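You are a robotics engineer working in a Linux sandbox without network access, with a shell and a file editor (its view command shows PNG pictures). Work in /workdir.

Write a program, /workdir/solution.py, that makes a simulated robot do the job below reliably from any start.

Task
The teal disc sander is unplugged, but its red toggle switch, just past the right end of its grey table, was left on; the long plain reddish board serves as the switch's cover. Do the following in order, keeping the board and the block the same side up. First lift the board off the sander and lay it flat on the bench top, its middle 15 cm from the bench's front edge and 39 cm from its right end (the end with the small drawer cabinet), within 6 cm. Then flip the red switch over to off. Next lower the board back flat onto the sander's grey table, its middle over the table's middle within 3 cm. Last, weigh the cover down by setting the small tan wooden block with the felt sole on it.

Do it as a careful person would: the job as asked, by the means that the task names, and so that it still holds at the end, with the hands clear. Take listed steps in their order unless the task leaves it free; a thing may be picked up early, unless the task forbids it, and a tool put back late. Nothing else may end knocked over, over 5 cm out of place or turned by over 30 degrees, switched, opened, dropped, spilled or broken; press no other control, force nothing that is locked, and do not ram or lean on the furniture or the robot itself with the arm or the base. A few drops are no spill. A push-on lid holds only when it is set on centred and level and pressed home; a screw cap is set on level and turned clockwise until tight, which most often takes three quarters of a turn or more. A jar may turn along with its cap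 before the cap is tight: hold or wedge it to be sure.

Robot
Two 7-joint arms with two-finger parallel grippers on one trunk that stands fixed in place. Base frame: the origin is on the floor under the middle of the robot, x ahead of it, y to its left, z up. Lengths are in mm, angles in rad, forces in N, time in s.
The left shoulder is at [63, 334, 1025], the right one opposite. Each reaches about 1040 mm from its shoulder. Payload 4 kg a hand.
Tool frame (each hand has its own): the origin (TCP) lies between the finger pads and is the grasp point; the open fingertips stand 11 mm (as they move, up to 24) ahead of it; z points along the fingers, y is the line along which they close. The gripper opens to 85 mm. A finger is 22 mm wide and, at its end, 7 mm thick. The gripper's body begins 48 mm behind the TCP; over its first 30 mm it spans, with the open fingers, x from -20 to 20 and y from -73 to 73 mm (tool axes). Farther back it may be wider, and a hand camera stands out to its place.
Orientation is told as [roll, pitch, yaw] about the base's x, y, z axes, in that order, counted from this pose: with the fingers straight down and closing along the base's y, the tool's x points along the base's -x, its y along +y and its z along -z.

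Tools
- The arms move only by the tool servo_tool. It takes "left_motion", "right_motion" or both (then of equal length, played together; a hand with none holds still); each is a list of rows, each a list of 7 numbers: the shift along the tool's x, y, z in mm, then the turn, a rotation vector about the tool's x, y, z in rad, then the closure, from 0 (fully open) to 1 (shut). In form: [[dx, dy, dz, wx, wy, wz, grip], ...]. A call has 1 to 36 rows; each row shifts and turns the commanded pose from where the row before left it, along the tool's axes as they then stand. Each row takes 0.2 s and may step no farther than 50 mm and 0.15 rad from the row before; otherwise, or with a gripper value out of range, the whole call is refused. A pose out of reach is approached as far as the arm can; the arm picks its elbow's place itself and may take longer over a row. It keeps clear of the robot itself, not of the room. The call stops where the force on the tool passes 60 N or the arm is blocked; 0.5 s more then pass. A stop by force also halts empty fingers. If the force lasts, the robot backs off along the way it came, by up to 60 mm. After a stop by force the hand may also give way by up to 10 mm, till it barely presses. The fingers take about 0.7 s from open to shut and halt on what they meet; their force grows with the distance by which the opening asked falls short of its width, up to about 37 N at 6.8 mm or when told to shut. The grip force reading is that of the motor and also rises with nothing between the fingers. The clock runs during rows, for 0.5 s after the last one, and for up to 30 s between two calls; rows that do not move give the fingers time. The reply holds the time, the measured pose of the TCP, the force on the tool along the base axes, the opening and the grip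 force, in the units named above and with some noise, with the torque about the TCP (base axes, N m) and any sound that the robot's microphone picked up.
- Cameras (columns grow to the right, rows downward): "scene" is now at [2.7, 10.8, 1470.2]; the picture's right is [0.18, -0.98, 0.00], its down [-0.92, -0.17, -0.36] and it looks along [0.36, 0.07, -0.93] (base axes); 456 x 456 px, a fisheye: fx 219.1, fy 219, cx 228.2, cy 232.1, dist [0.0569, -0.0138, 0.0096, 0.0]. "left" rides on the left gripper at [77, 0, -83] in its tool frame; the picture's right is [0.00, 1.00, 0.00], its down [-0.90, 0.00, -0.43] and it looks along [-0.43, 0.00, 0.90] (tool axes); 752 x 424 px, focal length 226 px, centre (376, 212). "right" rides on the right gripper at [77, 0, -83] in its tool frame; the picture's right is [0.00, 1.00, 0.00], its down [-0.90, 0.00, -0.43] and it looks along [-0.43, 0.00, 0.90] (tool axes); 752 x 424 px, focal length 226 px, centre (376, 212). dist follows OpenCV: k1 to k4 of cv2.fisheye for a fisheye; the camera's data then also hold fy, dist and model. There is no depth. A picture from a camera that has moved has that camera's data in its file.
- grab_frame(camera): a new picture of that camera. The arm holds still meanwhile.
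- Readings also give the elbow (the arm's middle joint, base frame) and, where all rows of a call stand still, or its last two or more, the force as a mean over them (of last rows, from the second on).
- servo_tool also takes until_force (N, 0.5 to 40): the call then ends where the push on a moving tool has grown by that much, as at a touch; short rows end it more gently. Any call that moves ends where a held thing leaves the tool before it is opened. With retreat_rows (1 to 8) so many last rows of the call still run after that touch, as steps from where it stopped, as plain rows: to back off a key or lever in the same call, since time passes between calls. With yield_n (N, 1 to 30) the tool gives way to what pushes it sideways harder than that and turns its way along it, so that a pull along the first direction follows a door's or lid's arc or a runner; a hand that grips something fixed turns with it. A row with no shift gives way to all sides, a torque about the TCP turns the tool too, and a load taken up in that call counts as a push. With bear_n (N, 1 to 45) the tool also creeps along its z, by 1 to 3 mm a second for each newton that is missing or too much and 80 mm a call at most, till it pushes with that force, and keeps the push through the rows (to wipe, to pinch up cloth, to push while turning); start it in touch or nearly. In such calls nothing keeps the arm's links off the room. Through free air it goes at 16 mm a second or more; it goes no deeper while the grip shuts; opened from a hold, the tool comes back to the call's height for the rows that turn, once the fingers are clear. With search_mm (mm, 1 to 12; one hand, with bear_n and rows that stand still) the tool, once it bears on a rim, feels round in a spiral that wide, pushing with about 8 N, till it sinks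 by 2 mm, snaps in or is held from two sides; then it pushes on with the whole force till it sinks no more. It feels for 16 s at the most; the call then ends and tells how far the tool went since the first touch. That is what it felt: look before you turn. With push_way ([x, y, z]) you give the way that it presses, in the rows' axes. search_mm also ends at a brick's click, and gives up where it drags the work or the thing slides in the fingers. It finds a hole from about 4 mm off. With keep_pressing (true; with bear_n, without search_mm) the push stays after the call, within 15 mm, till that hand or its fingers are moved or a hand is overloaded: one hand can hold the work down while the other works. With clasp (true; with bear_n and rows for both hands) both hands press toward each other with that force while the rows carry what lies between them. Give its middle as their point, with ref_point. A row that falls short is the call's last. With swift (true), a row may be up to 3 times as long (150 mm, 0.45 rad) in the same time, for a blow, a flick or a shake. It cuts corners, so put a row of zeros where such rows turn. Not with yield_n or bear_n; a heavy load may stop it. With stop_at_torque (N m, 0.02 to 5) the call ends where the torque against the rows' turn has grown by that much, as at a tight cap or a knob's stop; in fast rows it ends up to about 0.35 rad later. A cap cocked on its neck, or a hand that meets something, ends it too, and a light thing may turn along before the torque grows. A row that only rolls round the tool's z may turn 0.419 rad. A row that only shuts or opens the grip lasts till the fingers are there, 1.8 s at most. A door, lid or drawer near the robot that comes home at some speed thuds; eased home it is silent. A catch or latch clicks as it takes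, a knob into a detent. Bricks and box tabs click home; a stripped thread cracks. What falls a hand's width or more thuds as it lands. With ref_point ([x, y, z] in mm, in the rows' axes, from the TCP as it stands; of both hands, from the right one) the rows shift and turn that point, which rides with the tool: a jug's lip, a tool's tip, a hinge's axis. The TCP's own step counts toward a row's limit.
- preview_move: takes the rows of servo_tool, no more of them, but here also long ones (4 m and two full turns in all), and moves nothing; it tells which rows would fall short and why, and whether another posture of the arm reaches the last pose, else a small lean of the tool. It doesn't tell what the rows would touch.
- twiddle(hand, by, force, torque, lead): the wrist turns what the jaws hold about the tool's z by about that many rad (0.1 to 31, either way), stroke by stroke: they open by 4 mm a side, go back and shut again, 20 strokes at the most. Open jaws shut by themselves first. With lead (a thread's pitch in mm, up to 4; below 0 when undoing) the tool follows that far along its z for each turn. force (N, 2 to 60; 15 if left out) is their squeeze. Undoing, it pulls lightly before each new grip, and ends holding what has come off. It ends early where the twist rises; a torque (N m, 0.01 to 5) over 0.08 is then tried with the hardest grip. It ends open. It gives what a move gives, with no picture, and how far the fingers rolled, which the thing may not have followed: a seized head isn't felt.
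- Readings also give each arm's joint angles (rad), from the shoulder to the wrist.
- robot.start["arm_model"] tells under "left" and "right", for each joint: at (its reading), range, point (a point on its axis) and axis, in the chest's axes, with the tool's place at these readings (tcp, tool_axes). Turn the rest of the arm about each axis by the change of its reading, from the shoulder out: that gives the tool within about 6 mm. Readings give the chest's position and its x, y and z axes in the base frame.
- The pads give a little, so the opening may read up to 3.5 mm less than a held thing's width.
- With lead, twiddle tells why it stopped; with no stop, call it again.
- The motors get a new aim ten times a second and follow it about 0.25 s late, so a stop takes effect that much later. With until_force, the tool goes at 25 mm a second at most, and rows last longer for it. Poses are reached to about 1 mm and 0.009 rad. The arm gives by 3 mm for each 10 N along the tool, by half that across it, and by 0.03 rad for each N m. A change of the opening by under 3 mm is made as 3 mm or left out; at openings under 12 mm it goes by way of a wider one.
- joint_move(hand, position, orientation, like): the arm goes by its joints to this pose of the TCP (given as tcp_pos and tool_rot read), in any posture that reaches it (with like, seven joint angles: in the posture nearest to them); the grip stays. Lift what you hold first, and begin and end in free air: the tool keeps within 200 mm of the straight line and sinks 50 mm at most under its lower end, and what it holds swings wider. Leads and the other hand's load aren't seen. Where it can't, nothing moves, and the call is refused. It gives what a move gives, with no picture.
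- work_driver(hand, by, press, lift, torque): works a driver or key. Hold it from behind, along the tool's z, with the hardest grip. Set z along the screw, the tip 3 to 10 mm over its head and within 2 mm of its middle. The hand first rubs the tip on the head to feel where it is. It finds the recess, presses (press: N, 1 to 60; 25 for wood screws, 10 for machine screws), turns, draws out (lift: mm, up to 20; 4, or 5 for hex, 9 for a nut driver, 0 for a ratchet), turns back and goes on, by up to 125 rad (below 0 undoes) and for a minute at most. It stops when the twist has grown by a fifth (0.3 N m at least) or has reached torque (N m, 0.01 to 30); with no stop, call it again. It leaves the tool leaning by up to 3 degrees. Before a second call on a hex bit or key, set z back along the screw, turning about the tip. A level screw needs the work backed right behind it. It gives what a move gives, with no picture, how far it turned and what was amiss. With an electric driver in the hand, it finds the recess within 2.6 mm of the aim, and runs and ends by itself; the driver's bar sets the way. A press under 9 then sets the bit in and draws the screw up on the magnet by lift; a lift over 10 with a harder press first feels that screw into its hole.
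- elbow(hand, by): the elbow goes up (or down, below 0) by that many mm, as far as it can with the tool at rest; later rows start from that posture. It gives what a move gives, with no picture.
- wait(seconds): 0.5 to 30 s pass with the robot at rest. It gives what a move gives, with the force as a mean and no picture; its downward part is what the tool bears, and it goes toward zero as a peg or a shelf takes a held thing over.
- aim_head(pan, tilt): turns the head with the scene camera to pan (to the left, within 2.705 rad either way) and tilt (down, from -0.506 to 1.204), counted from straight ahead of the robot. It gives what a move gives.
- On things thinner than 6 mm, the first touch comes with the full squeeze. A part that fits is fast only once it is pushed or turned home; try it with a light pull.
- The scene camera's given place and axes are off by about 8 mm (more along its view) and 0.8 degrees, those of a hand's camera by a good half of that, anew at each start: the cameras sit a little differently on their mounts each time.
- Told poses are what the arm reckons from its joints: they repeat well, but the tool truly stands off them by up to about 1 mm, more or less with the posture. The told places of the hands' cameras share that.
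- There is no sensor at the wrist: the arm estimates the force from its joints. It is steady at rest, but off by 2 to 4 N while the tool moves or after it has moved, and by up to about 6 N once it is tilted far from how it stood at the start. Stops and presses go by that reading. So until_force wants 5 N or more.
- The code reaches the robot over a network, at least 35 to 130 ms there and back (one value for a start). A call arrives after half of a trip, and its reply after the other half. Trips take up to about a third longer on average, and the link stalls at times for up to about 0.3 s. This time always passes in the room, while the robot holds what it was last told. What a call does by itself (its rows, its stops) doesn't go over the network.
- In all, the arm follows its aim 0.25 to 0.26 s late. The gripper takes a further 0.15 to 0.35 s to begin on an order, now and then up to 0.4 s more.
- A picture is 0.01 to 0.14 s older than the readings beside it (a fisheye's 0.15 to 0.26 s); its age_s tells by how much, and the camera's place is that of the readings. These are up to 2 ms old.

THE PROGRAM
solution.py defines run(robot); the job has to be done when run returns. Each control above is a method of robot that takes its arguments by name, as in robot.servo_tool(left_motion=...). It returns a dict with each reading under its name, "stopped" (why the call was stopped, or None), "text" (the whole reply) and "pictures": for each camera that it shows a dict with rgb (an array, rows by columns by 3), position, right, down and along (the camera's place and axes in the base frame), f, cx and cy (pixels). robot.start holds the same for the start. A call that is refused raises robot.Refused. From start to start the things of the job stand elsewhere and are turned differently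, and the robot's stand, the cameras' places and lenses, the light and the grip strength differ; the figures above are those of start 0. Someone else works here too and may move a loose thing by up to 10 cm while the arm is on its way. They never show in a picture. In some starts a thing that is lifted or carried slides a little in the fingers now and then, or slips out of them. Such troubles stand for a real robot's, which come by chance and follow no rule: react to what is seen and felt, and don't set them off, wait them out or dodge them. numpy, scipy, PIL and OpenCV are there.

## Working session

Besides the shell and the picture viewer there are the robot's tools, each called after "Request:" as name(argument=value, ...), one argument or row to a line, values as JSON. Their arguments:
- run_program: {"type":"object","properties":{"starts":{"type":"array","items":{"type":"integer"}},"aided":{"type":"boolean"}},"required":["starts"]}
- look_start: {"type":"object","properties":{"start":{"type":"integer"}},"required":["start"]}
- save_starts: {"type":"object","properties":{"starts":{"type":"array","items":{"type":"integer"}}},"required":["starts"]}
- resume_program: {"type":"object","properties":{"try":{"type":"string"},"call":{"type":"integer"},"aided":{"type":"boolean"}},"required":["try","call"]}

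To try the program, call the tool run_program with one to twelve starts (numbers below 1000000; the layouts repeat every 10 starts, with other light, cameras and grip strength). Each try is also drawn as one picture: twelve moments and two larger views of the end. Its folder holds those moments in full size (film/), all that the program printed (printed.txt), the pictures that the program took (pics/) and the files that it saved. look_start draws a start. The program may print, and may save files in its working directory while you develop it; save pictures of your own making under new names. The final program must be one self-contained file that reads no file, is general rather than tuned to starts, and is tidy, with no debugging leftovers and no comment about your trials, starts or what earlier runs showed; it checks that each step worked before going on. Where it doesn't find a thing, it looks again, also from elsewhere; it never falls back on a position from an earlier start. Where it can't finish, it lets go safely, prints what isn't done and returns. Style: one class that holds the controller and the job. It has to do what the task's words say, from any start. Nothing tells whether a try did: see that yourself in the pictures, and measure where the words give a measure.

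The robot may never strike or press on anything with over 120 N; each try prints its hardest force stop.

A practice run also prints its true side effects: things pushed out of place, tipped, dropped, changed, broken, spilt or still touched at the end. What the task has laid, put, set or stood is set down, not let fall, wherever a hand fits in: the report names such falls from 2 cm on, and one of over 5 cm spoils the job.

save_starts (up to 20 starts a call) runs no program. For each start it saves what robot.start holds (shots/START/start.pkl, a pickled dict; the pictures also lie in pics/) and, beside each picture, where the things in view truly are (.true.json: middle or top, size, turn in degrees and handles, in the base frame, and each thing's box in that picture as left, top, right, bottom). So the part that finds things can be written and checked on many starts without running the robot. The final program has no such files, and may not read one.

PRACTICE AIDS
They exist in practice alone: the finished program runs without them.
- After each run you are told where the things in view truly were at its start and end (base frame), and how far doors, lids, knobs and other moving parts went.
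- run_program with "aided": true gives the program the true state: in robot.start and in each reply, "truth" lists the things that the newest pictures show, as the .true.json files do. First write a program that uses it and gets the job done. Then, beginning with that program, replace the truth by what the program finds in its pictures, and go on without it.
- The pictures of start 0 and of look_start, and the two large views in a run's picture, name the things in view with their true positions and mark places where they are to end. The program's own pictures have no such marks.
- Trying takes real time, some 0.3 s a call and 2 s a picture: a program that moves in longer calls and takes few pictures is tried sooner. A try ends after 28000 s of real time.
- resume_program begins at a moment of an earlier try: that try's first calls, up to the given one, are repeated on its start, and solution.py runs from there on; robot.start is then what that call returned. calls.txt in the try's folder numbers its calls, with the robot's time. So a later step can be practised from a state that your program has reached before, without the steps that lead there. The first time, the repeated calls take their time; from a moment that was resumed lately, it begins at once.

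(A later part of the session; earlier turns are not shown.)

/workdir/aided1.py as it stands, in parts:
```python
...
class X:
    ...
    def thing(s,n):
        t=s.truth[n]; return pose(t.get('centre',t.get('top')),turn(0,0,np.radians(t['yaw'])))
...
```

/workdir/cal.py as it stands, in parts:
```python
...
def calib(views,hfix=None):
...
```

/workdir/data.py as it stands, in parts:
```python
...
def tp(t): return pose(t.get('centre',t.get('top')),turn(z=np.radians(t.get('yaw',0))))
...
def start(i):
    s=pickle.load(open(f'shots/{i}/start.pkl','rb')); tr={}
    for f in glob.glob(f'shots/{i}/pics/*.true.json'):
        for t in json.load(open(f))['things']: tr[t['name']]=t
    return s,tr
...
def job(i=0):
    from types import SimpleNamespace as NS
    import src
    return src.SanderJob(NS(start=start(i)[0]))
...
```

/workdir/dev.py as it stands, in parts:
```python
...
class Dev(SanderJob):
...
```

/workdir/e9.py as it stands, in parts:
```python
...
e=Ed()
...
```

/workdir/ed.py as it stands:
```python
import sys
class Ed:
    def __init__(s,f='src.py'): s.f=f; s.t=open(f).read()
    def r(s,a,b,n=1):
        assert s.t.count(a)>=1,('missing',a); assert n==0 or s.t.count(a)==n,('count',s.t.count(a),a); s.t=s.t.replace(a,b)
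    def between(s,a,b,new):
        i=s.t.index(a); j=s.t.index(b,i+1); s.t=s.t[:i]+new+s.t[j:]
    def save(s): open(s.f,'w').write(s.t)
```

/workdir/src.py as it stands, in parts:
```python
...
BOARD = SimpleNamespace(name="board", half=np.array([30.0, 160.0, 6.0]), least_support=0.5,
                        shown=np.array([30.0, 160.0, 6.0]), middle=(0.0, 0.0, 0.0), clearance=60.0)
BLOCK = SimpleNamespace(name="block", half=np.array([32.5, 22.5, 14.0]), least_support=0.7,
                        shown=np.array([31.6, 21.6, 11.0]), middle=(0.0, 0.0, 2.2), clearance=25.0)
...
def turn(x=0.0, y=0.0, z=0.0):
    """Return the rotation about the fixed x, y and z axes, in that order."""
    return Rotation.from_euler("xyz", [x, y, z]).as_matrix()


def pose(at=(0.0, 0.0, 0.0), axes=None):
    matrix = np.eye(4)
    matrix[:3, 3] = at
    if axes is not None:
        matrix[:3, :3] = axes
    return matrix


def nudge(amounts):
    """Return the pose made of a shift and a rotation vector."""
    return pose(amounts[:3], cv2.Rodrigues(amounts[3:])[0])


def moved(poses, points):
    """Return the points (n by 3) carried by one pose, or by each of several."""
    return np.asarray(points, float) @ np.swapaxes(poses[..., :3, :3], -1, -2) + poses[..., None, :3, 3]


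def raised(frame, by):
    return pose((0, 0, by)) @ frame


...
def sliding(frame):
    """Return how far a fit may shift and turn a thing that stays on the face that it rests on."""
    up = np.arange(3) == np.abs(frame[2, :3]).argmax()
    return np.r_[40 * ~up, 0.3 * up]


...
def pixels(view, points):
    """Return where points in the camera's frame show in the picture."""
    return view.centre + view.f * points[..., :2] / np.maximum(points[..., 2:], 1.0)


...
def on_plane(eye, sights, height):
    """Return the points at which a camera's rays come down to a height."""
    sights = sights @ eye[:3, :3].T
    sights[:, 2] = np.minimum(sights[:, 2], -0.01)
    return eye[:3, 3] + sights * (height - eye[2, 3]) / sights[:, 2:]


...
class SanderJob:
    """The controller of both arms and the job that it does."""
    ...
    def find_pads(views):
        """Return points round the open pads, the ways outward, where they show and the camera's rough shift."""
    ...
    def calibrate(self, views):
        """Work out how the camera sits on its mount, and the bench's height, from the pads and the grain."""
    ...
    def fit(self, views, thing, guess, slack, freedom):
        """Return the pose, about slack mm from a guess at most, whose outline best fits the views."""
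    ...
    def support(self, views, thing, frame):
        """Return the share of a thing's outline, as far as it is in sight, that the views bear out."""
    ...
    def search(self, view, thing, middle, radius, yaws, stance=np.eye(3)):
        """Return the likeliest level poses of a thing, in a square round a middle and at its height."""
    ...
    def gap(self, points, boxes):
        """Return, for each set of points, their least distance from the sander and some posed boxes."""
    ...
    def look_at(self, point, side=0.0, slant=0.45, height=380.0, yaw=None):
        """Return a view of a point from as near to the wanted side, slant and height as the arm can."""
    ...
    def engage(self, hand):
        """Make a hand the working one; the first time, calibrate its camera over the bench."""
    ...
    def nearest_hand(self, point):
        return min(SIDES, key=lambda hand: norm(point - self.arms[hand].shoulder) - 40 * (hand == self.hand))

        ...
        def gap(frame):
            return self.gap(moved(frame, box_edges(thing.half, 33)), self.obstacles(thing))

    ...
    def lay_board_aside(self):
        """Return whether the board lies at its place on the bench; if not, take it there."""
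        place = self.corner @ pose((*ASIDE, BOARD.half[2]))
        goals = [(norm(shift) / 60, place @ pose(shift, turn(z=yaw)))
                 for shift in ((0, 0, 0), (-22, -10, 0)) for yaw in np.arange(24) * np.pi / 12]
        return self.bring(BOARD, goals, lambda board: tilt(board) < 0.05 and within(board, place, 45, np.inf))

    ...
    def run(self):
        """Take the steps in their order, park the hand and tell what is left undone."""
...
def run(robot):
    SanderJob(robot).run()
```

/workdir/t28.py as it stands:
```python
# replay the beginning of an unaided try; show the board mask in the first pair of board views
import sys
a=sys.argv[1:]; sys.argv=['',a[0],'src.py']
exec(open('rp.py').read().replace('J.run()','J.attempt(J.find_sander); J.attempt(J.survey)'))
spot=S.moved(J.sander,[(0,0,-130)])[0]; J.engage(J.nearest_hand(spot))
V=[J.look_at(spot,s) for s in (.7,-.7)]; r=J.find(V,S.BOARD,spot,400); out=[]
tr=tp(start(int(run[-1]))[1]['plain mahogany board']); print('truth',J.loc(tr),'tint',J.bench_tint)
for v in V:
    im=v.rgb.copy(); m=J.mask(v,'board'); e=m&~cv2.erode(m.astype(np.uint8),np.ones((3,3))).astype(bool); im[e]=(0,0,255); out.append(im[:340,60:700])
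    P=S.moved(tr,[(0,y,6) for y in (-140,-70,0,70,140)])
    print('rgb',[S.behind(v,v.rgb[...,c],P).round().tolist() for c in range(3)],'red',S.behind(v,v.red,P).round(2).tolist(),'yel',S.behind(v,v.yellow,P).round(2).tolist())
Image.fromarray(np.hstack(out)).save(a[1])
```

```bash
cd /workdir && export OMP_NUM_THREADS=1 OPENBLAS_NUM_THREADS=1 && cat > t33.py <<'E'
from data import *
import src as S, re, io, contextlib, copy
from PIL import Image
from scipy.optimize import least_squares
from types import SimpleNamespace as NS
from multiprocessing import Pool
inv=np.linalg.inv; np.set_printoptions(precision=2,suppress=True,linewidth=200)
R={(r['i'],r['first']):r for r in pickle.load(open('cal3.pkl','rb'))}
class Done(Exception): pass
def capture(run):
    G={}; exec(open(run+'/solution.py').read(),G); M=NS(**G); got={}
    files=[f for f in sorted(glob.glob(run+'/pics/*.json')) if '/000_' not in f]
    class Rb:
        Refused=KeyError; start=start(int(run[-1]))[0]
        def grab_frame(s,camera):
            f=files.pop(0); p={k:np.array(x) for k,x in json.load(open(f)).items()}; p['rgb']=np.array(Image.open(f[:-4]+'png').convert('RGB')); s.p=p
            return dict(pictures={camera:p})
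    class P(M.SanderJob):
        def tool(s): return np.eye(4)
        def grip_width(s): return 85.
        def travel(s,t): pass
        def swing(s,t): return True
        def look(s):
            v=M.SanderJob.look(s); p=s.robot.p; v.raw=S.pose(p['position'],Rot.from_matrix(np.c_[p['right'],p['down'],p['along']]).as_matrix()); v.cam=s.hand; return v
        def find_table(s,v): got['table']=v; return M.SanderJob.find_table(s,v)
        def find(s,V,*a): got['board']=V; raise Done
    J=P(Rb())
    with contextlib.suppress(Done): J.run()
    return J,got
def solve(r,votes=None,mode='scale',hp=30):
    points,outward,spots,shift=r['pads']; units=np.r_[6,6,6,.008,.008,.008,hp]; n=sum(len(p[1]) for p in r['pairs'])
    w=[1 if votes is None else min(1,np.sqrt(votes/n)) if mode=='scale' else min(1,np.sqrt(votes/6/max(1,len(p[1])))) for p in r['pairs']]
    v=NS(f=r['f'],centre=r['centre'])
    def mis(x):
        a=x*units; E=S.nudge(a[:6]); pads=2*((S.pixels(v,S.moved(inv(E),points))-spots)*outward).sum(1)
        g=[k*(S.on_plane(e@E,s,880+a[6])-S.on_plane(o@E,t,880+a[6])) for k,(e,s,o,t) in zip(w,r['pairs'])]
        return np.r_[pads,np.concatenate(g)[:,:2].ravel(),x]
    x=np.r_[shift/6,np.zeros(4)]
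    for sc in (15,4,1.5): x=least_squares(mis,x,loss='cauchy',f_scale=sc).x
    return x*units,np.percentile(np.abs(mis(x)[:48]),70)
VAR={'now':{},'s200':dict(votes=200),'s60':dict(votes=60),'s20':dict(votes=20),'s8':dict(votes=8),'p60':dict(votes=60,mode='pair'),'p20':dict(votes=20,mode='pair')}
def one(run):
    i=int(re.search(r'start(\d+)',run)[1]); J,got=capture(run); r=R[i,True]; tr=start(i%10)[1]; out=[]
    if got['board'][0].cam!=r['cam']: return None
    B,T=tp(tr['plain mahogany board']),tp(tr['sander table'])
    for k in VAR.values():
        a,p70=solve(r,**k); E=S.nudge(a[:6]); J.bench_height=880+a[6]
        for v in [got['table'],*got['board']]: v.eye=v.raw@E
        t=S.SanderJob.fit(J,[got['table']],S.TABLE,S.raised(T,a[6]),15,(30,30,0,0,0,.01))
        b=S.SanderJob.fit(J,got['board'],S.BOARD,S.raised(B,a[6]),8,S.sliding(B))
        out.append([abs(a[6]),p70,np.linalg.norm((t-T)[:2,3]),np.linalg.norm((b-B)[:2,3]),abs((inv(t)@b-inv(T)@B)[0,3]),1-S.SanderJob.support(J,got['board'],S.BOARD,b)])
    return i,out
if __name__=='__main__':
    with Pool(2) as Q: O=[o for o in Q.map(one,sorted(glob.glob('runs/014*')+glob.glob('runs/022*')+glob.glob('runs/02[56]*')),1) if o]
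    A=np.array([o[1] for o in O]); pickle.dump(O,open('t33.pkl','wb')); print(len(O),'cols: |h| pad70 table board rel-u 1-support')
    for j,n in enumerate(VAR): print(f'{n:5}','mean',A[:,j].mean(0),'max',A[:,j].max(0))
    for i,o in O:
        if i in (131,138): print(i); print(np.array(o)[[0,2,3]])
E
timeout 570 python t33.py
```

```text
40 cols: |h| pad70 table board rel-u 1-support
now   mean [0.8  1.03 1.72 1.47 1.63 0.06] max [5.21 6.84 3.55 4.05 3.46 0.22]
s200  mean [0.87 0.64 1.7  1.44 1.55 0.06] max [3.13 3.59 3.31 4.04 3.44 0.19]
s60   mean [0.96 0.52 1.73 1.39 1.45 0.06] max [2.36 0.84 3.33 3.97 3.37 0.19]
s20   mean [1.35 0.5  1.87 1.34 1.3  0.07] max [3.25 0.81 3.42 3.8  3.21 0.22]
s8    mean [2.02 0.49 2.13 1.34 1.14 0.09] max [4.81 0.77 3.65 3.5  2.92 0.25]
p60   mean [0.97 0.52 1.74 1.39 1.44 0.06] max [2.41 0.84 3.32 3.98 3.34 0.19]
p20   mean [1.37 0.5  1.87 1.34 1.29 0.07] max [3.25 0.82 3.41 3.82 3.17 0.22]
131
[[5.21 6.84 2.79 2.02 1.99 0.22]
 [1.79 0.8  1.41 2.06 0.39 0.14]
 [2.42 0.53 1.63 1.67 0.91 0.18]]
138
[[0.27 3.75 3.55 1.98 2.63 0.06]
 [2.01 0.46 3.23 0.96 1.6  0.12]
 [2.48 0.46 3.36 1.13 1.34 0.13]]
```

```bash
cd /workdir && export OMP_NUM_THREADS=1 OPENBLAS_NUM_THREADS=1 && python judge.py 026 | cut -c1-120; for s in 131 138; do python t28.py runs/026_start$s a.png | sed -E 's/([0-9]\.[0-9]{2})[0-9]+/\1/g' | grep -v "^rgb" | cut -c1-140; done; grep -c "calib.*True" runs/*/log.txt | awk -F: '{s+=$2} END {print s, "calibrations ok"}'; grep "calib.*False" runs/*/log.txt | cut -c1-80
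```

```text
026_start130 aside(call:mm off) 60:12 65:3 68:4 82:4 86:11 91:3 | knob 17:on 19:on 22:on 27:on 68:on
026_start131 aside(call:mm off)  | knob 
026_start132 aside(call:mm off) 63:4 68:3 73:1 87:2 91:4 96:4 | knob 68:on 73:on 87:off 96:off
026_start133 aside(call:mm off) 58:12 63:8 68:11 82:12 84:11 89:8 | knob 14:on 17:on 19:on 22:on 24:on
026_start134 aside(call:mm off) 60:33 65:32 67:30 82:30 86:33 91:33 | knob 67:on 82:off 139:off
026_start135 aside(call:mm off) 59:8 64:8 66:6 81:5 85:8 90:8 | knob 66:on 81:off
026_start136 aside(call:mm off) 83:12 88:9 93:15 106:15 108:12 113:9 | knob 17:on 19:on 88:on 93:on 106:off
026_start137 aside(call:mm off) 59:32 64:30 66:28 81:29 85:33 90:29 | knob 66:on 81:off
026_start138 aside(call:mm off) 161:30 166:28 169:30 181:31 184:30 188:28 | knob 166:on 169:on 181:off 188:off
026_start139 aside(call:mm off) 59:7 64:7 67:6 81:5 85:8 90:8 | knob 67:on 81:off
   19 calib right False [0. 0. 0.] [0.0, 0.0, 0.0] 880.0
   30 calib right False [0. 0. 0.] [0.0, 0.0, 0.0] 880.0
   35 survey True [ 304.  -527.6 1010. ] -45.2 corner (-159.7,-648.0,-130.0 y0.1 t0.0)
   43    fit flat 0.47 (93.8,36.3,-124.0 y-179.9 t0.0)
   43    fit free 0.50 (31.8,7.4,-14.0 y-178.6 t4.3)
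   43 #-1 find board None  1.3s
truth (27.2,4.1,6.0 y0.2 t0.0) tint {'right': array([0.1, 0.2], dtype=float32)}
   19 calib right False [0. 0. 0.] [0.0, 0.0, 0.0] 880.0
   30 calib right False [0. 0. 0.] [0.0, 0.0, 0.0] 880.0
   35 survey True [ 309.1 -516.2 1010. ] -44.71 corner (-160.5,-650.4,-130.0 y0.1 t0.0)
   43    fit flat 0.78 (34.5,-0.5,6.0 y-179.5 t0.0)
   43    fit free 0.85 (27.2,-2.1,16.9 y-178.2 t7.7)
   43 #-1 find board (34.5,-0.5,6.0 y-179.5 t0.0) 0.78 1.3s
truth (33.8,-1.5,6.0 y-0.3 t0.0) tint {'right': array([0.1, 0.3], dtype=float32)}
104 calibrations ok
runs/015_start101/log.txt:   40 calib right False [0. 0. 0.] [0.0, 0.0, 0.0] 880
```

```bash
cd /workdir && export OMP_NUM_THREADS=1 OPENBLAS_NUM_THREADS=1 && python - <<'E'
from ed import Ed
e = Ed()
e.r('''        if sum(len(pair[1]) for pair in pairs) < 60:
            return False
''', '''        marks = sum(len(pair[1]) for pair in pairs)
        if marks < ENOUGH_MARKS:
            return False
        # The marks in a view share the arm's own error, so more of them must not outweigh the pads.
        weight = np.sqrt(ENOUGH_MARKS / marks)
''')
e.r('''np.concatenate(grain)[:, :2].ravel(), amounts])''', '''weight * np.concatenate(grain)[:, :2].ravel(), amounts])''')
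e.r('''np.median(left_over) > 2.5:''', '''np.median(left_over) > 4 * weight:''')
e.r('''        self.mount_error[hand] = np.eye(4)
''', '''        self.mount_error[hand] = pose(self.find_pads(views)[-1])
''')
e.r('''        if gap(clear) < 30:
            clear = max((pose(turn(z=yaw) @ self.sander[:3, 0] * 8) @ clear
                         for yaw in np.arange(8) * np.pi / 4), key=gap)
''', '''        if gap(clear) < 30:
            step = self.sander[:3, 0] * np.clip(8 - gap(clear), 8, 20)
            clear = max((pose(turn(z=yaw) @ step) @ clear for yaw in np.arange(8) * np.pi / 4), key=gap)
''')
e.r('''        for spot in spots:
            self.engage(self.nearest_hand(spot))
            frame = self.find([self.look_at(spot, side) for side in (0.7, -0.7)], thing, spot, 400)
''', '''        sides = VIEW_SIDES[self.misses[thing.name] % len(VIEW_SIDES)]
        for spot in spots:
            self.engage(self.nearest_hand(spot))
            frame = self.find([self.look_at(spot, side) for side in sides], thing, spot, 400)
''')
e.r('''for side in (-0.7, 0.7)], thing, spot, 300)''', '''for side in sides[::-1]], thing, spot, 300)''')
e.r('''        raise RuntimeError(f"the {thing.name} is not in sight")
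''', '''        self.misses[thing.name] += 1
        raise RuntimeError(f"the {thing.name} is not in sight")
''')
e.r('''        else:
            raise RuntimeError(f"there is no way to move the {thing.name}")
''', '''        else:
            self.misses[thing.name] += 1
            raise RuntimeError(f"there is no way to move the {thing.name}")
''')
e.r('''        self.seen = {}
''', '''        self.seen = {}
        self.misses = {BOARD.name: 0, BLOCK.name: 0}
''')
e.r('''# How far a fit may shift''', '''# How many matched marks on the bench a calibration needs.
ENOUGH_MARKS = 60
# The two sides from which a thing is looked at; after a look that led nowhere, the next two.
VIEW_SIDES = ((0.7, -0.7), (1.1, 0.0), (0.0, -1.1))

# How far a fit may shift''')
e.save()
E
awk 'length>112' src.py; cat > t34.py <<'E'
# the real calibrate on all recorded data; then planning with the board estimated inside the disc
from data import *
import src as S
from types import SimpleNamespace as NS
from multiprocessing import Pool
R=pickle.load(open('cal3.pkl','rb'))
def cal(r):
    J=job(0); J.hand=r['cam']; J.match_grain=lambda v:r['pairs']; J.find_pads=lambda v:r['pads']
    if not r['first']: J.mount_error['x']=np.eye(4)
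    ls=S.least_squares; last={}
    def spy(f,x,**k): o=ls(f,x,**k); last['m']=np.abs(f(o.x)); return o
    S.least_squares=spy; ok=J.calibrate([NS(f=r['f'],centre=r['centre'],eye=np.eye(4))]); S.least_squares=ls
    n=sum(len(p[1]) for p in r['pairs']); return ok,np.percentile(last['m'][:48],70),np.median(last['m'])/np.sqrt(60/n),abs(J.bench_height-880),n
def plan(a):
    i,u=a; J=job(i); tr=start(i)[1]; J.sander=tp(tr['sander table']); J.hand='right'; J.corner=J.sander@pose((-160,-650,-130))
    out={}
    J.bring=lambda thing,goals,arr: out.update(p=J.plan(thing,J.sander@pose((u,0,6)),goals))
    J.lay_board_aside(); return None if out['p'] is None else round(out['p'].cost,1)
if __name__=='__main__':
    with Pool(2) as Q:
        A=np.array(Q.map(cal,R,1),float); print('ok',A[:,0].sum(),'of',len(A),'max pad70/grain/h',A[:,1:4].max(0).round(2),'least marks',A[:,4].min())
        for u in (31,36,40): print(u,Q.map(plan,[(i,u) for i in (0,1,2,3,7,9)],1))
E
timeout 560 python t34.py
```

```text
ok 60.0 of 60 max pad70/grain/h [1.03 1.3  2.36] least marks 366.0
31 [np.float64(2.5), np.float64(2.4), np.float64(2.4), np.float64(3.4), np.float64(3.7), np.float64(3.6)]
36 [np.float64(2.5), np.float64(2.4), np.float64(2.4), np.float64(3.4), np.float64(3.8), np.float64(3.7)]
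40 [np.float64(2.5), np.float64(2.4), np.float64(2.4), np.float64(3.4), np.float64(3.9), np.float64(3.7)]
```

```bash
cd /workdir && cp src.py src_v7.py && cat src.py dev.py > solution.py && cat > exp_alt.py <<'E'

class Alt(Dev):
    def calibrate(s, views): return False if s.rough else Dev.calibrate(s, views)
def run(robot):
    import io, contextlib
    buf = io.StringIO(); J = Alt(robot)
    k = int(abs(robot.start['left_tcp_pos'][0]) * 10)
    J.misses = dict(board=1 + k % 2, block=1 + k % 2); J.rough = bool(k // 2 % 2)
    try:
        with contextlib.redirect_stdout(buf): print('The mode', J.misses, J.rough); J.run()
    finally:
        open('log.txt', 'w').write(buf.getvalue())
        print('\n'.join(l[:80] for l in buf.getvalue().split('\n') if l[:3] in ('Try', 'Not', 'The')))
E
```

```text
(no output)
```

Request:
run_program(
  starts=[131,138],
  aided=true,
)

```text
start 131: the program ran to its end; ended at 412 s after 157 calls; force stops 0; side effects: none; picture: runs/027_start131/film.png
truly, at the start (base frame, mm): plain mahogany board middle [326.0, -544.0, 1016.0], turned -45.0 degrees; side bench top top [473.0, -571.0, 880.0], turned -135.0 degrees; sander table top [311.0, -523.0, 1010.0], turned -45.0 degrees; felt polishing block middle [656.0, -279.0, 894.0], turned 134.0 degrees; sanding disc middle [357.0, -569.0, 1015.0], turned to 0.0 degrees (shut 0.0, open 360.0); wax tin middle [489.0, -331.0, 895.0], turned -135.0 degrees; oil pot middle [680.0, -182.0, 910.0], turned -45.0 degrees
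truly, at the end (base frame, mm): plain mahogany board middle [308.0, -526.0, 1016.0], turned -46.0 degrees; sander table top [311.0, -523.0, 1010.0], turned -45.0 degrees; felt polishing block middle [306.0, -526.0, 1036.0], turned 68.0 degrees; sanding disc middle [357.0, -569.0, 1015.0], turned to 0.0 degrees (shut 0.0, open 360.0)
truly, parts that move: sanding disc turns from 0 (shut) to 360 (open) degrees: 0 at the start, 0 to 0 on the way, 0 at the end; right side bench drawer slides from 0 (shut) to 385 (open) mm: 0 at the start, 0 to 0 on the way, 0 at the end; top left small parts cabinet drawer slides from 0 (shut) to 125 (open) mm: 0 at the start, 0 to 0 on the way, 0 at the end; middle left small parts cabinet drawer slides from 0 (shut) to 125 (open) mm: 0 at the start, 0 to 0 on the way, 0 at the end; bottom left small parts cabinet drawer slides from 0 (shut) to 125 (open) mm: 0 at the start, 0 to 0 on the way, 0 at the end; top second small parts cabinet drawer slides from 0 (shut) to 125 (open) mm: 0 at the start, 0 to 0 on the way, 0 at the end; sander switch turns from -24 (shut) to 24 (open) degrees: 24 at the start, -24 to 24 on the way, -24 at the end; bottom second small parts cabinet drawer slides from 0 (shut) to 125 (open) mm: 0 at the start, 0 to 0 on the way, 0 at the end
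The job is done.

start 138: the program ran to its end; ended at 534 s after 220 calls; force stops 0; side effects: none; picture: runs/027_start138/film.png
truly, at the start (base frame, mm): plain mahogany board middle [332.0, -541.0, 1016.0], turned -45.0 degrees; side bench top top [472.0, -571.0, 880.0], turned -135.0 degrees; sander table top [311.0, -523.0, 1010.0], turned -45.0 degrees; felt polishing block middle [718.0, -400.0, 894.0], turned -123.0 degrees; sanding disc middle [357.0, -569.0, 1015.0], turned to 0.0 degrees (shut 0.0, open 360.0); wax tin middle [491.0, -329.0, 895.0], turned -135.0 degrees; oil pot middle [682.0, -180.0, 910.0], turned -45.0 degrees; mixing cup middle [774.0, -88.0, 910.0], turned -45.0 degrees
truly, at the end (base frame, mm): plain mahogany board middle [307.0, -521.0, 1016.0], turned -45.0 degrees; sander table top [311.0, -523.0, 1010.0], turned -45.0 degrees; felt polishing block middle [306.0, -524.0, 1036.0], turned -1.0 degrees; sanding disc middle [357.0, -569.0, 1015.0], turned to 0.0 degrees (shut 0.0, open 360.0)
truly, parts that move: sanding disc turns from 0 (shut) to 360 (open) degrees: 0 at the start, 0 to 0 on the way, 0 at the end; right side bench drawer slides from 0 (shut) to 385 (open) mm: 0 at the start, 0 to 0 on the way, 0 at the end; top left small parts cabinet drawer slides from 0 (shut) to 125 (open) mm: 0 at the start, 0 to 0 on the way, 0 at the end; middle left small parts cabinet drawer slides from 0 (shut) to 125 (open) mm: 0 at the start, 0 to 0 on the way, 0 at the end; top second small parts cabinet drawer slides from 0 (shut) to 125 (open) mm: 0 at the start, 0 to 0 on the way, 0 at the end; bottom left small parts cabinet drawer slides from 0 (shut) to 125 (open) mm: 0 at the start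, 0 to 0 on the way, 0 at the end; middle second small parts cabinet drawer slides from 0 (shut) to 125 (open) mm: 0 at the start, 0 to 0 on the way, 0 at the end; bottom second small parts cabinet drawer slides from 0 (shut) to 125 (open) mm: 0 at the start, 0 to 0 on the way, 0 at the end
Trying again: the right arm was stopped: stopped in row 2 (right hand): the held thing left the tool; the comm
Trying again: the right arm was stopped: stopped in row 4 (right hand): the held thing left the tool; the comm
The job is done.
```

```bash
cd /workdir && grep -E "calib|find|Trying|plan" runs/027_start138/log.txt | cut -c1-110; grep -E "calib|find board" runs/027_start131/log.txt | head -2 | cut -c1-100; cat src.py dev.py exp_alt.py > solution.py
```

```text
   40 calib right True [ 3.8 -3.1  3.5] [-0.26, -0.14, 0.44] 880.1
   70 #9 find board (30.4,0.6,6.0 y179.9 t0.0) 0.90 0.4s
   70 plan right c3.29 grip [  0.  118.   14.7] cam [-0.0, 1.0, 0.0] stops 5 (-10.0,-256.5,-124.0 y-134.9 t0.0
Trying again: the right arm was stopped: stopped in row 2 (right hand): the held thing left the tool; the comm
  118 #13 find board (19.5,-5.7,6.0 y-179.8 t0.0) 0.99 0.4s
  118 plan right c2.83 grip [  0.  108.   14.7] cam [-0.0, 1.0, 0.0] stops 5 (-10.0,-256.5,-124.0 y-134.9 t0.0
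  171 #21 find board (-9.3,-258.4,-124.0 y44.9 t0.0) 0.98 0.4s
  229 #25 find board (-9.0,-258.3,-124.0 y44.9 t0.0) 1.00 0.4s
  229 plan right c3.36 grip [   0.  -118.    14.7] cam [-0.0, -1.0, 0.0] stops 4 (-2.0,-0.0,6.0 y0.0 t0.0) 1.1
  284 #32 find board (-2.2,-2.6,6.0 y179.5 t0.0) 0.96 0.4s
  312 #34 find board (-2.5,-1.1,6.0 y179.5 t0.0) 0.89 0.4s
  332 #36 find block (201.7,373.4,-116.0 y103.2 t0.0) 0.99 0.4s
  346 #38 find block (201.4,374.4,-116.0 y104.4 t0.0) 1.00 0.3s
  346 plan right c1.53 grip [ 0.   3.  11.3] cam [0.0, 0.97, -0.26] stops 5 (-2.5,-1.1,26.0 y67.0 t0.0) 0.7s
Trying again: the right arm was stopped: stopped in row 4 (right hand): the held thing left the tool; the comm
  391 #42 find board (-2.2,-2.5,6.0 y179.5 t0.0) 0.93 0.4s
  418 #44 find block (178.5,351.8,-107.5 y89.5 t90.0) 0.73 1.0s
  433 #46 find block (177.6,353.1,-107.5 y90.9 t90.0) 0.81 0.6s
  433 plan right c3.40 grip [ -0.  -10.2   5.9] cam [0.0, 0.5, 0.87] stops 3 (-2.2,-2.5,26.0 y-135.5 t0.0) 0.4
  494 #51 find board (-1.6,-3.3,6.0 y179.5 t0.0) 0.82 1.5s
  524 #53 find block (-2.8,-5.5,26.0 y45.9 t0.0) 0.80 1.0s
   36 calib right True [-4.6 -4.2 -2.2] [0.29, -0.21, -0.46] 881.8
   66 #9 find board (25.3,-2.4,6.0 y-179.9 t0.0) 0.85 1.2s
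```

Request:
run_program(
  starts=[81,83,84,88,89],
  aided=true,
)

```text
start 81: the program ran to its end; ended at 267 s after 135 calls; force stops 0; side effects: none; picture: runs/028_start81/film.png
truly, at the start (base frame, mm): plain mahogany board middle [326.0, -544.0, 1016.0], turned -45.0 degrees; side bench top top [473.0, -571.0, 880.0], turned -135.0 degrees; sander table top [311.0, -523.0, 1010.0], turned -45.0 degrees; felt polishing block middle [656.0, -279.0, 894.0], turned 134.0 degrees; sanding disc middle [357.0, -569.0, 1015.0], turned to 0.0 degrees (shut 0.0, open 360.0); wax tin middle [489.0, -331.0, 895.0], turned -135.0 degrees
truly, at the end (base frame, mm): plain mahogany board middle [311.0, -521.0, 1016.0], turned -45.0 degrees; sander table top [311.0, -523.0, 1010.0], turned -45.0 degrees; felt polishing block middle [311.0, -522.0, 1036.0], turned 67.0 degrees; sanding disc middle [357.0, -569.0, 1015.0], turned to 0.0 degrees (shut 0.0, open 360.0)
truly, parts that move: sanding disc turns from 0 (shut) to 360 (open) degrees: 0 at the start, 0 to 0 on the way, 0 at the end; right side bench drawer slides from 0 (shut) to 385 (open) mm: 0 at the start, 0 to 0 on the way, 0 at the end; sander switch turns from -24 (shut) to 24 (open) degrees: 24 at the start, -24 to 24 on the way, -24 at the end; top left small parts cabinet drawer slides from 0 (shut) to 125 (open) mm: 0 at the start, 0 to 0 on the way, 0 at the end; middle left small parts cabinet drawer slides from 0 (shut) to 125 (open) mm: 0 at the start, 0 to 0 on the way, 0 at the end; bottom left small parts cabinet drawer slides from 0 (shut) to 125 (open) mm: 0 at the start, 0 to 0 on the way, 0 at the end; top second small parts cabinet drawer slides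 from 0 (shut) to 125 (open) mm: 0 at the start, 0 to 0 on the way, 0 at the end; middle second small parts cabinet drawer slides from 0 (shut) to 125 (open) mm: 0 at the start, 0 to 0 on the way, 0 at the end
The mode {'board': 2, 'block': 2} False
The job is done.

start 83: the program ran to its end; ended at 280 s after 137 calls; force stops 0; side effects: none; picture: runs/028_start83/film.png
truly, at the start (base frame, mm): plain mahogany board middle [471.0, 331.0, 1016.0], turned 45.0 degrees; side bench top top [536.0, 508.0, 880.0], turned -45.0 degrees; sander table top [488.0, 346.0, 1010.0], turned 45.0 degrees; felt polishing block middle [193.0, 605.0, 894.0], turned -36.0 degrees; sanding disc middle [534.0, 392.0, 1015.0], turned to 0.0 degrees (shut 0.0, open 360.0); wax tin middle [308.0, 512.0, 895.0], turned -45.0 degrees
truly, at the end (base frame, mm): plain mahogany board middle [487.0, 342.0, 1016.0], turned 45.0 degrees; side bench top top [536.0, 508.0, 880.0], turned -45.0 degrees; sander table top [488.0, 346.0, 1010.0], turned 45.0 degrees; felt polishing block middle [487.0, 341.0, 1036.0], turned 23.0 degrees; wax tin middle [308.0, 512.0, 895.0], turned -45.0 degrees; sanding disc middle [534.0, 392.0, 1015.0], turned to 0.0 degrees (shut 0.0, open 360.0); oil pot middle [160.0, 703.0, 910.0], turned 45.0 degrees; oil bottle cap middle [234.0, 898.0, 1043.0], turned -45.0 degrees
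truly, parts that move: sanding disc turns from 0 (shut) to 360 (open) degrees: 0 at the start, 0 to 0 on the way, 0 at the end; sander switch turns from -24 (shut) to 24 (open) degrees: 24 at the start, -24 to 24 on the way, -24 at the end; right side bench drawer slides from 0 (shut) to 385 (open) mm: 0 at the start, 0 to 0 on the way, 0 at the end; top left small parts cabinet drawer slides from 0 (shut) to 125 (open) mm: 0 at the start, 0 to 0 on the way, 0 at the end; middle left small parts cabinet drawer slides from 0 (shut) to 125 (open) mm: 0 at the start, 0 to 0 on the way, 0 at the end; top second small parts cabinet drawer slides from 0 (shut) to 125 (open) mm: 0 at the start, 0 to 0 on the way, 0 at the end; middle second small parts cabinet drawer slides from 0 (shut) to 125 (open) mm: 0 at the start, 0 to 0 on the way, 0 at the end; bottom left small parts cabinet drawer slides from 0 (shut) to 125 (open) mm: 0 at the start, 0 to 0 on the way, 0 at the end
The mode {'board': 2, 'block': 2} False
Trying again: the board is not where it was
The job is done.

start 84: the program ran to its end; ended at 325 s after 147 calls; force stops 0; side effects: none; picture: runs/028_start84/film.png
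truly, at the start (base frame, mm): plain mahogany board middle [660.0, -49.0, 1016.0], turned 0.0 degrees; side bench top top [788.0, 30.0, 880.0], turned -90.0 degrees; sander switch middle [682.0, -172.0, 966.0], turned to 24.0 degrees (shut -24.0, open 24.0); sander table top [640.0, -50.0, 1010.0], turned 0.0 degrees; felt polishing block middle [678.0, 368.0, 894.0], turned -175.0 degrees; sanding disc middle [704.0, -50.0, 1015.0], turned to 0.0 degrees (shut 0.0, open 360.0); wax tin middle [630.0, 225.0, 895.0], turned -90.0 degrees
truly, at the end (base frame, mm): plain mahogany board middle [638.0, -51.0, 1016.0], turned 0.0 degrees; sander switch middle [658.0, -172.0, 966.0], turned to -24.0 degrees (shut -24.0, open 24.0); sander table top [640.0, -50.0, 1010.0], turned 0.0 degrees; felt polishing block middle [637.0, -49.0, 1036.0], turned 90.0 degrees
truly, parts that move: sander switch turns from -24 (shut) to 24 (open) degrees: 24 at the start, -24 to 24 on the way, -24 at the end; sanding disc turns from 0 (shut) to 360 (open) degrees: 0 at the start, 0 to 0 on the way, 0 at the end; top second small parts cabinet drawer slides from 0 (shut) to 125 (open) mm: 0 at the start, 0 to 0 on the way, 0 at the end; right side bench drawer slides from 0 (shut) to 385 (open) mm: 0 at the start, 0 to 0 on the way, 0 at the end; top left small parts cabinet drawer slides from 0 (shut) to 125 (open) mm: 0 at the start, 0 to 0 on the way, 0 at the end; middle second small parts cabinet drawer slides from 0 (shut) to 125 (open) mm: 0 at the start, 0 to 0 on the way, 0 at the end; middle left small parts cabinet drawer slides from 0 (shut) to 125 (open) mm: 0 at the start, 0 to 0 on the way, 0 at the end; bottom left small parts cabinet drawer slides from 0 (shut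) to 125 (open) mm: 0 at the start, 0 to 0 on the way, 0 at the end
The mode {'board': 1, 'block': 1} True
The job is done.

start 88: the program ran to its end; ended at 419 s after 171 calls; force stops 0; side effects: none; picture: runs/028_start88/film.png
truly, at the start (base frame, mm): plain mahogany board middle [332.0, -541.0, 1016.0], turned -45.0 degrees; side bench top top [473.0, -571.0, 880.0], turned -135.0 degrees; sander table top [311.0, -523.0, 1010.0], turned -45.0 degrees; felt polishing block middle [719.0, -400.0, 894.0], turned -123.0 degrees; sanding disc middle [357.0, -569.0, 1015.0], turned to 0.0 degrees (shut 0.0, open 360.0); wax tin middle [492.0, -329.0, 895.0], turned -135.0 degrees; oil pot middle [682.0, -180.0, 910.0], turned -45.0 degrees
truly, at the end (base frame, mm): plain mahogany board middle [309.0, -523.0, 1016.0], turned -45.0 degrees; sander table top [311.0, -523.0, 1010.0], turned -45.0 degrees; felt polishing block middle [311.0, -525.0, 1036.0], turned -158.0 degrees; sanding disc middle [357.0, -569.0, 1015.0], turned to 0.0 degrees (shut 0.0, open 360.0)
truly, parts that move: sanding disc turns from 0 (shut) to 360 (open) degrees: 0 at the start, 0 to 0 on the way, 0 at the end; right side bench drawer slides from 0 (shut) to 385 (open) mm: 0 at the start, 0 to 0 on the way, 0 at the end; sander switch turns from -24 (shut) to 24 (open) degrees: 24 at the start, -24 to 24 on the way, -24 at the end; middle left small parts cabinet drawer slides from 0 (shut) to 125 (open) mm: 0 at the start, 0 to 0 on the way, 0 at the end; bottom left small parts cabinet drawer slides from 0 (shut) to 125 (open) mm: 0 at the start, 0 to 0 on the way, 0 at the end; middle second small parts cabinet drawer slides from 0 (shut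) to 125 (open) mm: 0 at the start, 0 to 0 on the way, 0 at the end; bottom second small parts cabinet drawer slides from 0 (shut) to 125 (open) mm: 0 at the start, 0 to 0 on the way, 0 at the end; bottom third small parts cabinet drawer slides from 0 (shut) to 125 (open) mm: 0 at the start, 0 to 0 on the way, 0 at the end
The mode {'board': 1, 'block': 1} False
Trying again: the board is not where it was
The job is done.

start 89: the program ran to its end; ended at 330 s after 155 calls; force stops 0; side effects: none; picture: runs/028_start89/film.png
truly, at the start (base frame, mm): plain mahogany board middle [668.0, -102.0, 1016.0], turned 0.0 degrees; side bench top top [788.0, -20.0, 880.0], turned -90.0 degrees; sander switch middle [682.0, -222.0, 966.0], turned to 24.0 degrees (shut -24.0, open 24.0); sander table top [640.0, -100.0, 1010.0], turned 0.0 degrees; felt polishing block middle [725.0, 181.0, 894.0], turned 58.0 degrees; wax tin middle [630.0, 138.0, 895.0], turned -90.0 degrees; sanding disc middle [704.0, -100.0, 1015.0], turned to 0.0 degrees (shut 0.0, open 360.0)
truly, at the end (base frame, mm): plain mahogany board middle [634.0, -102.0, 1016.0], turned 0.0 degrees; sander switch middle [658.0, -222.0, 966.0], turned to -24.0 degrees (shut -24.0, open 24.0); sander table top [640.0, -100.0, 1010.0], turned 0.0 degrees; felt polishing block middle [632.0, -102.0, 1036.0], turned -23.0 degrees
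truly, parts that move: sander switch turns from -24 (shut) to 24 (open) degrees: 24 at the start, -24 to 24 on the way, -24 at the end; sanding disc turns from 0 (shut) to 360 (open) degrees: 0 at the start, 0 to 0 on the way, 0 at the end; right side bench drawer slides from 0 (shut) to 385 (open) mm: 0 at the start, 0 to 0 on the way, 0 at the end; top second small parts cabinet drawer slides from 0 (shut) to 125 (open) mm: 0 at the start, 0 to 0 on the way, 0 at the end; top left small parts cabinet drawer slides from 0 (shut) to 125 (open) mm: 0 at the start, 0 to 0 on the way, 0 at the end; middle left small parts cabinet drawer slides from 0 (shut) to 125 (open) mm: 0 at the start, 0 to 0 on the way, 0 at the end; bottom left small parts cabinet drawer slides from 0 (shut) to 125 (open) mm: 0 at the start, 0 to 0 on the way, 0 at the end; middle second small parts cabinet drawer slides from 0 (shut) to 125 (open) mm: 0 at the start, 0 to 0 on the way, 0 at the end
The mode {'board': 1, 'block': 1} True
The job is done.
```

```bash
cd /workdir && for s in 83 88; do grep -B3 -A1 "Trying" runs/028_start$s/log.txt | cut -c1-100; done; cp src.py solution.py; cmp src.py src_v7.py && echo same
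```

```text
  149 plan left c5.95 grip [  0.  118.   14.7] cam [-0.0, -1.0, 0.0] stops 5 (-2.0,0.0,6.0 y-0.0 t0.
  161  #21 look_again board 1.00 [-4.1 -8.8  0. ] [0.  0.  0.1]
  164  #22 look_again board 0.11 [-38.4  20.5   0. ] [  0.    0.  -26.5]
Trying again: the board is not where it was
  175 #24 find board (7.5,-335.8,-124.0 y45.0 t0.0) 1.00 0.4s
  170 #21 find board (-13.2,-253.7,-124.0 y44.7 t0.0) 0.99 0.3s
  170 plan right c3.86 grip [   0.  -108.    14.7] cam [-0.0, -1.0, 0.0] stops 4 (-2.0,0.0,6.0 y0.0 
  179  #22 look_again board 0.01 [-0. -0.  0.] [ 0.  0. -0.]
Trying again: the board is not where it was
  204 #24 find board (-25.5,-337.7,-124.0 y44.3 t0.0) 0.99 0.4s
same
```

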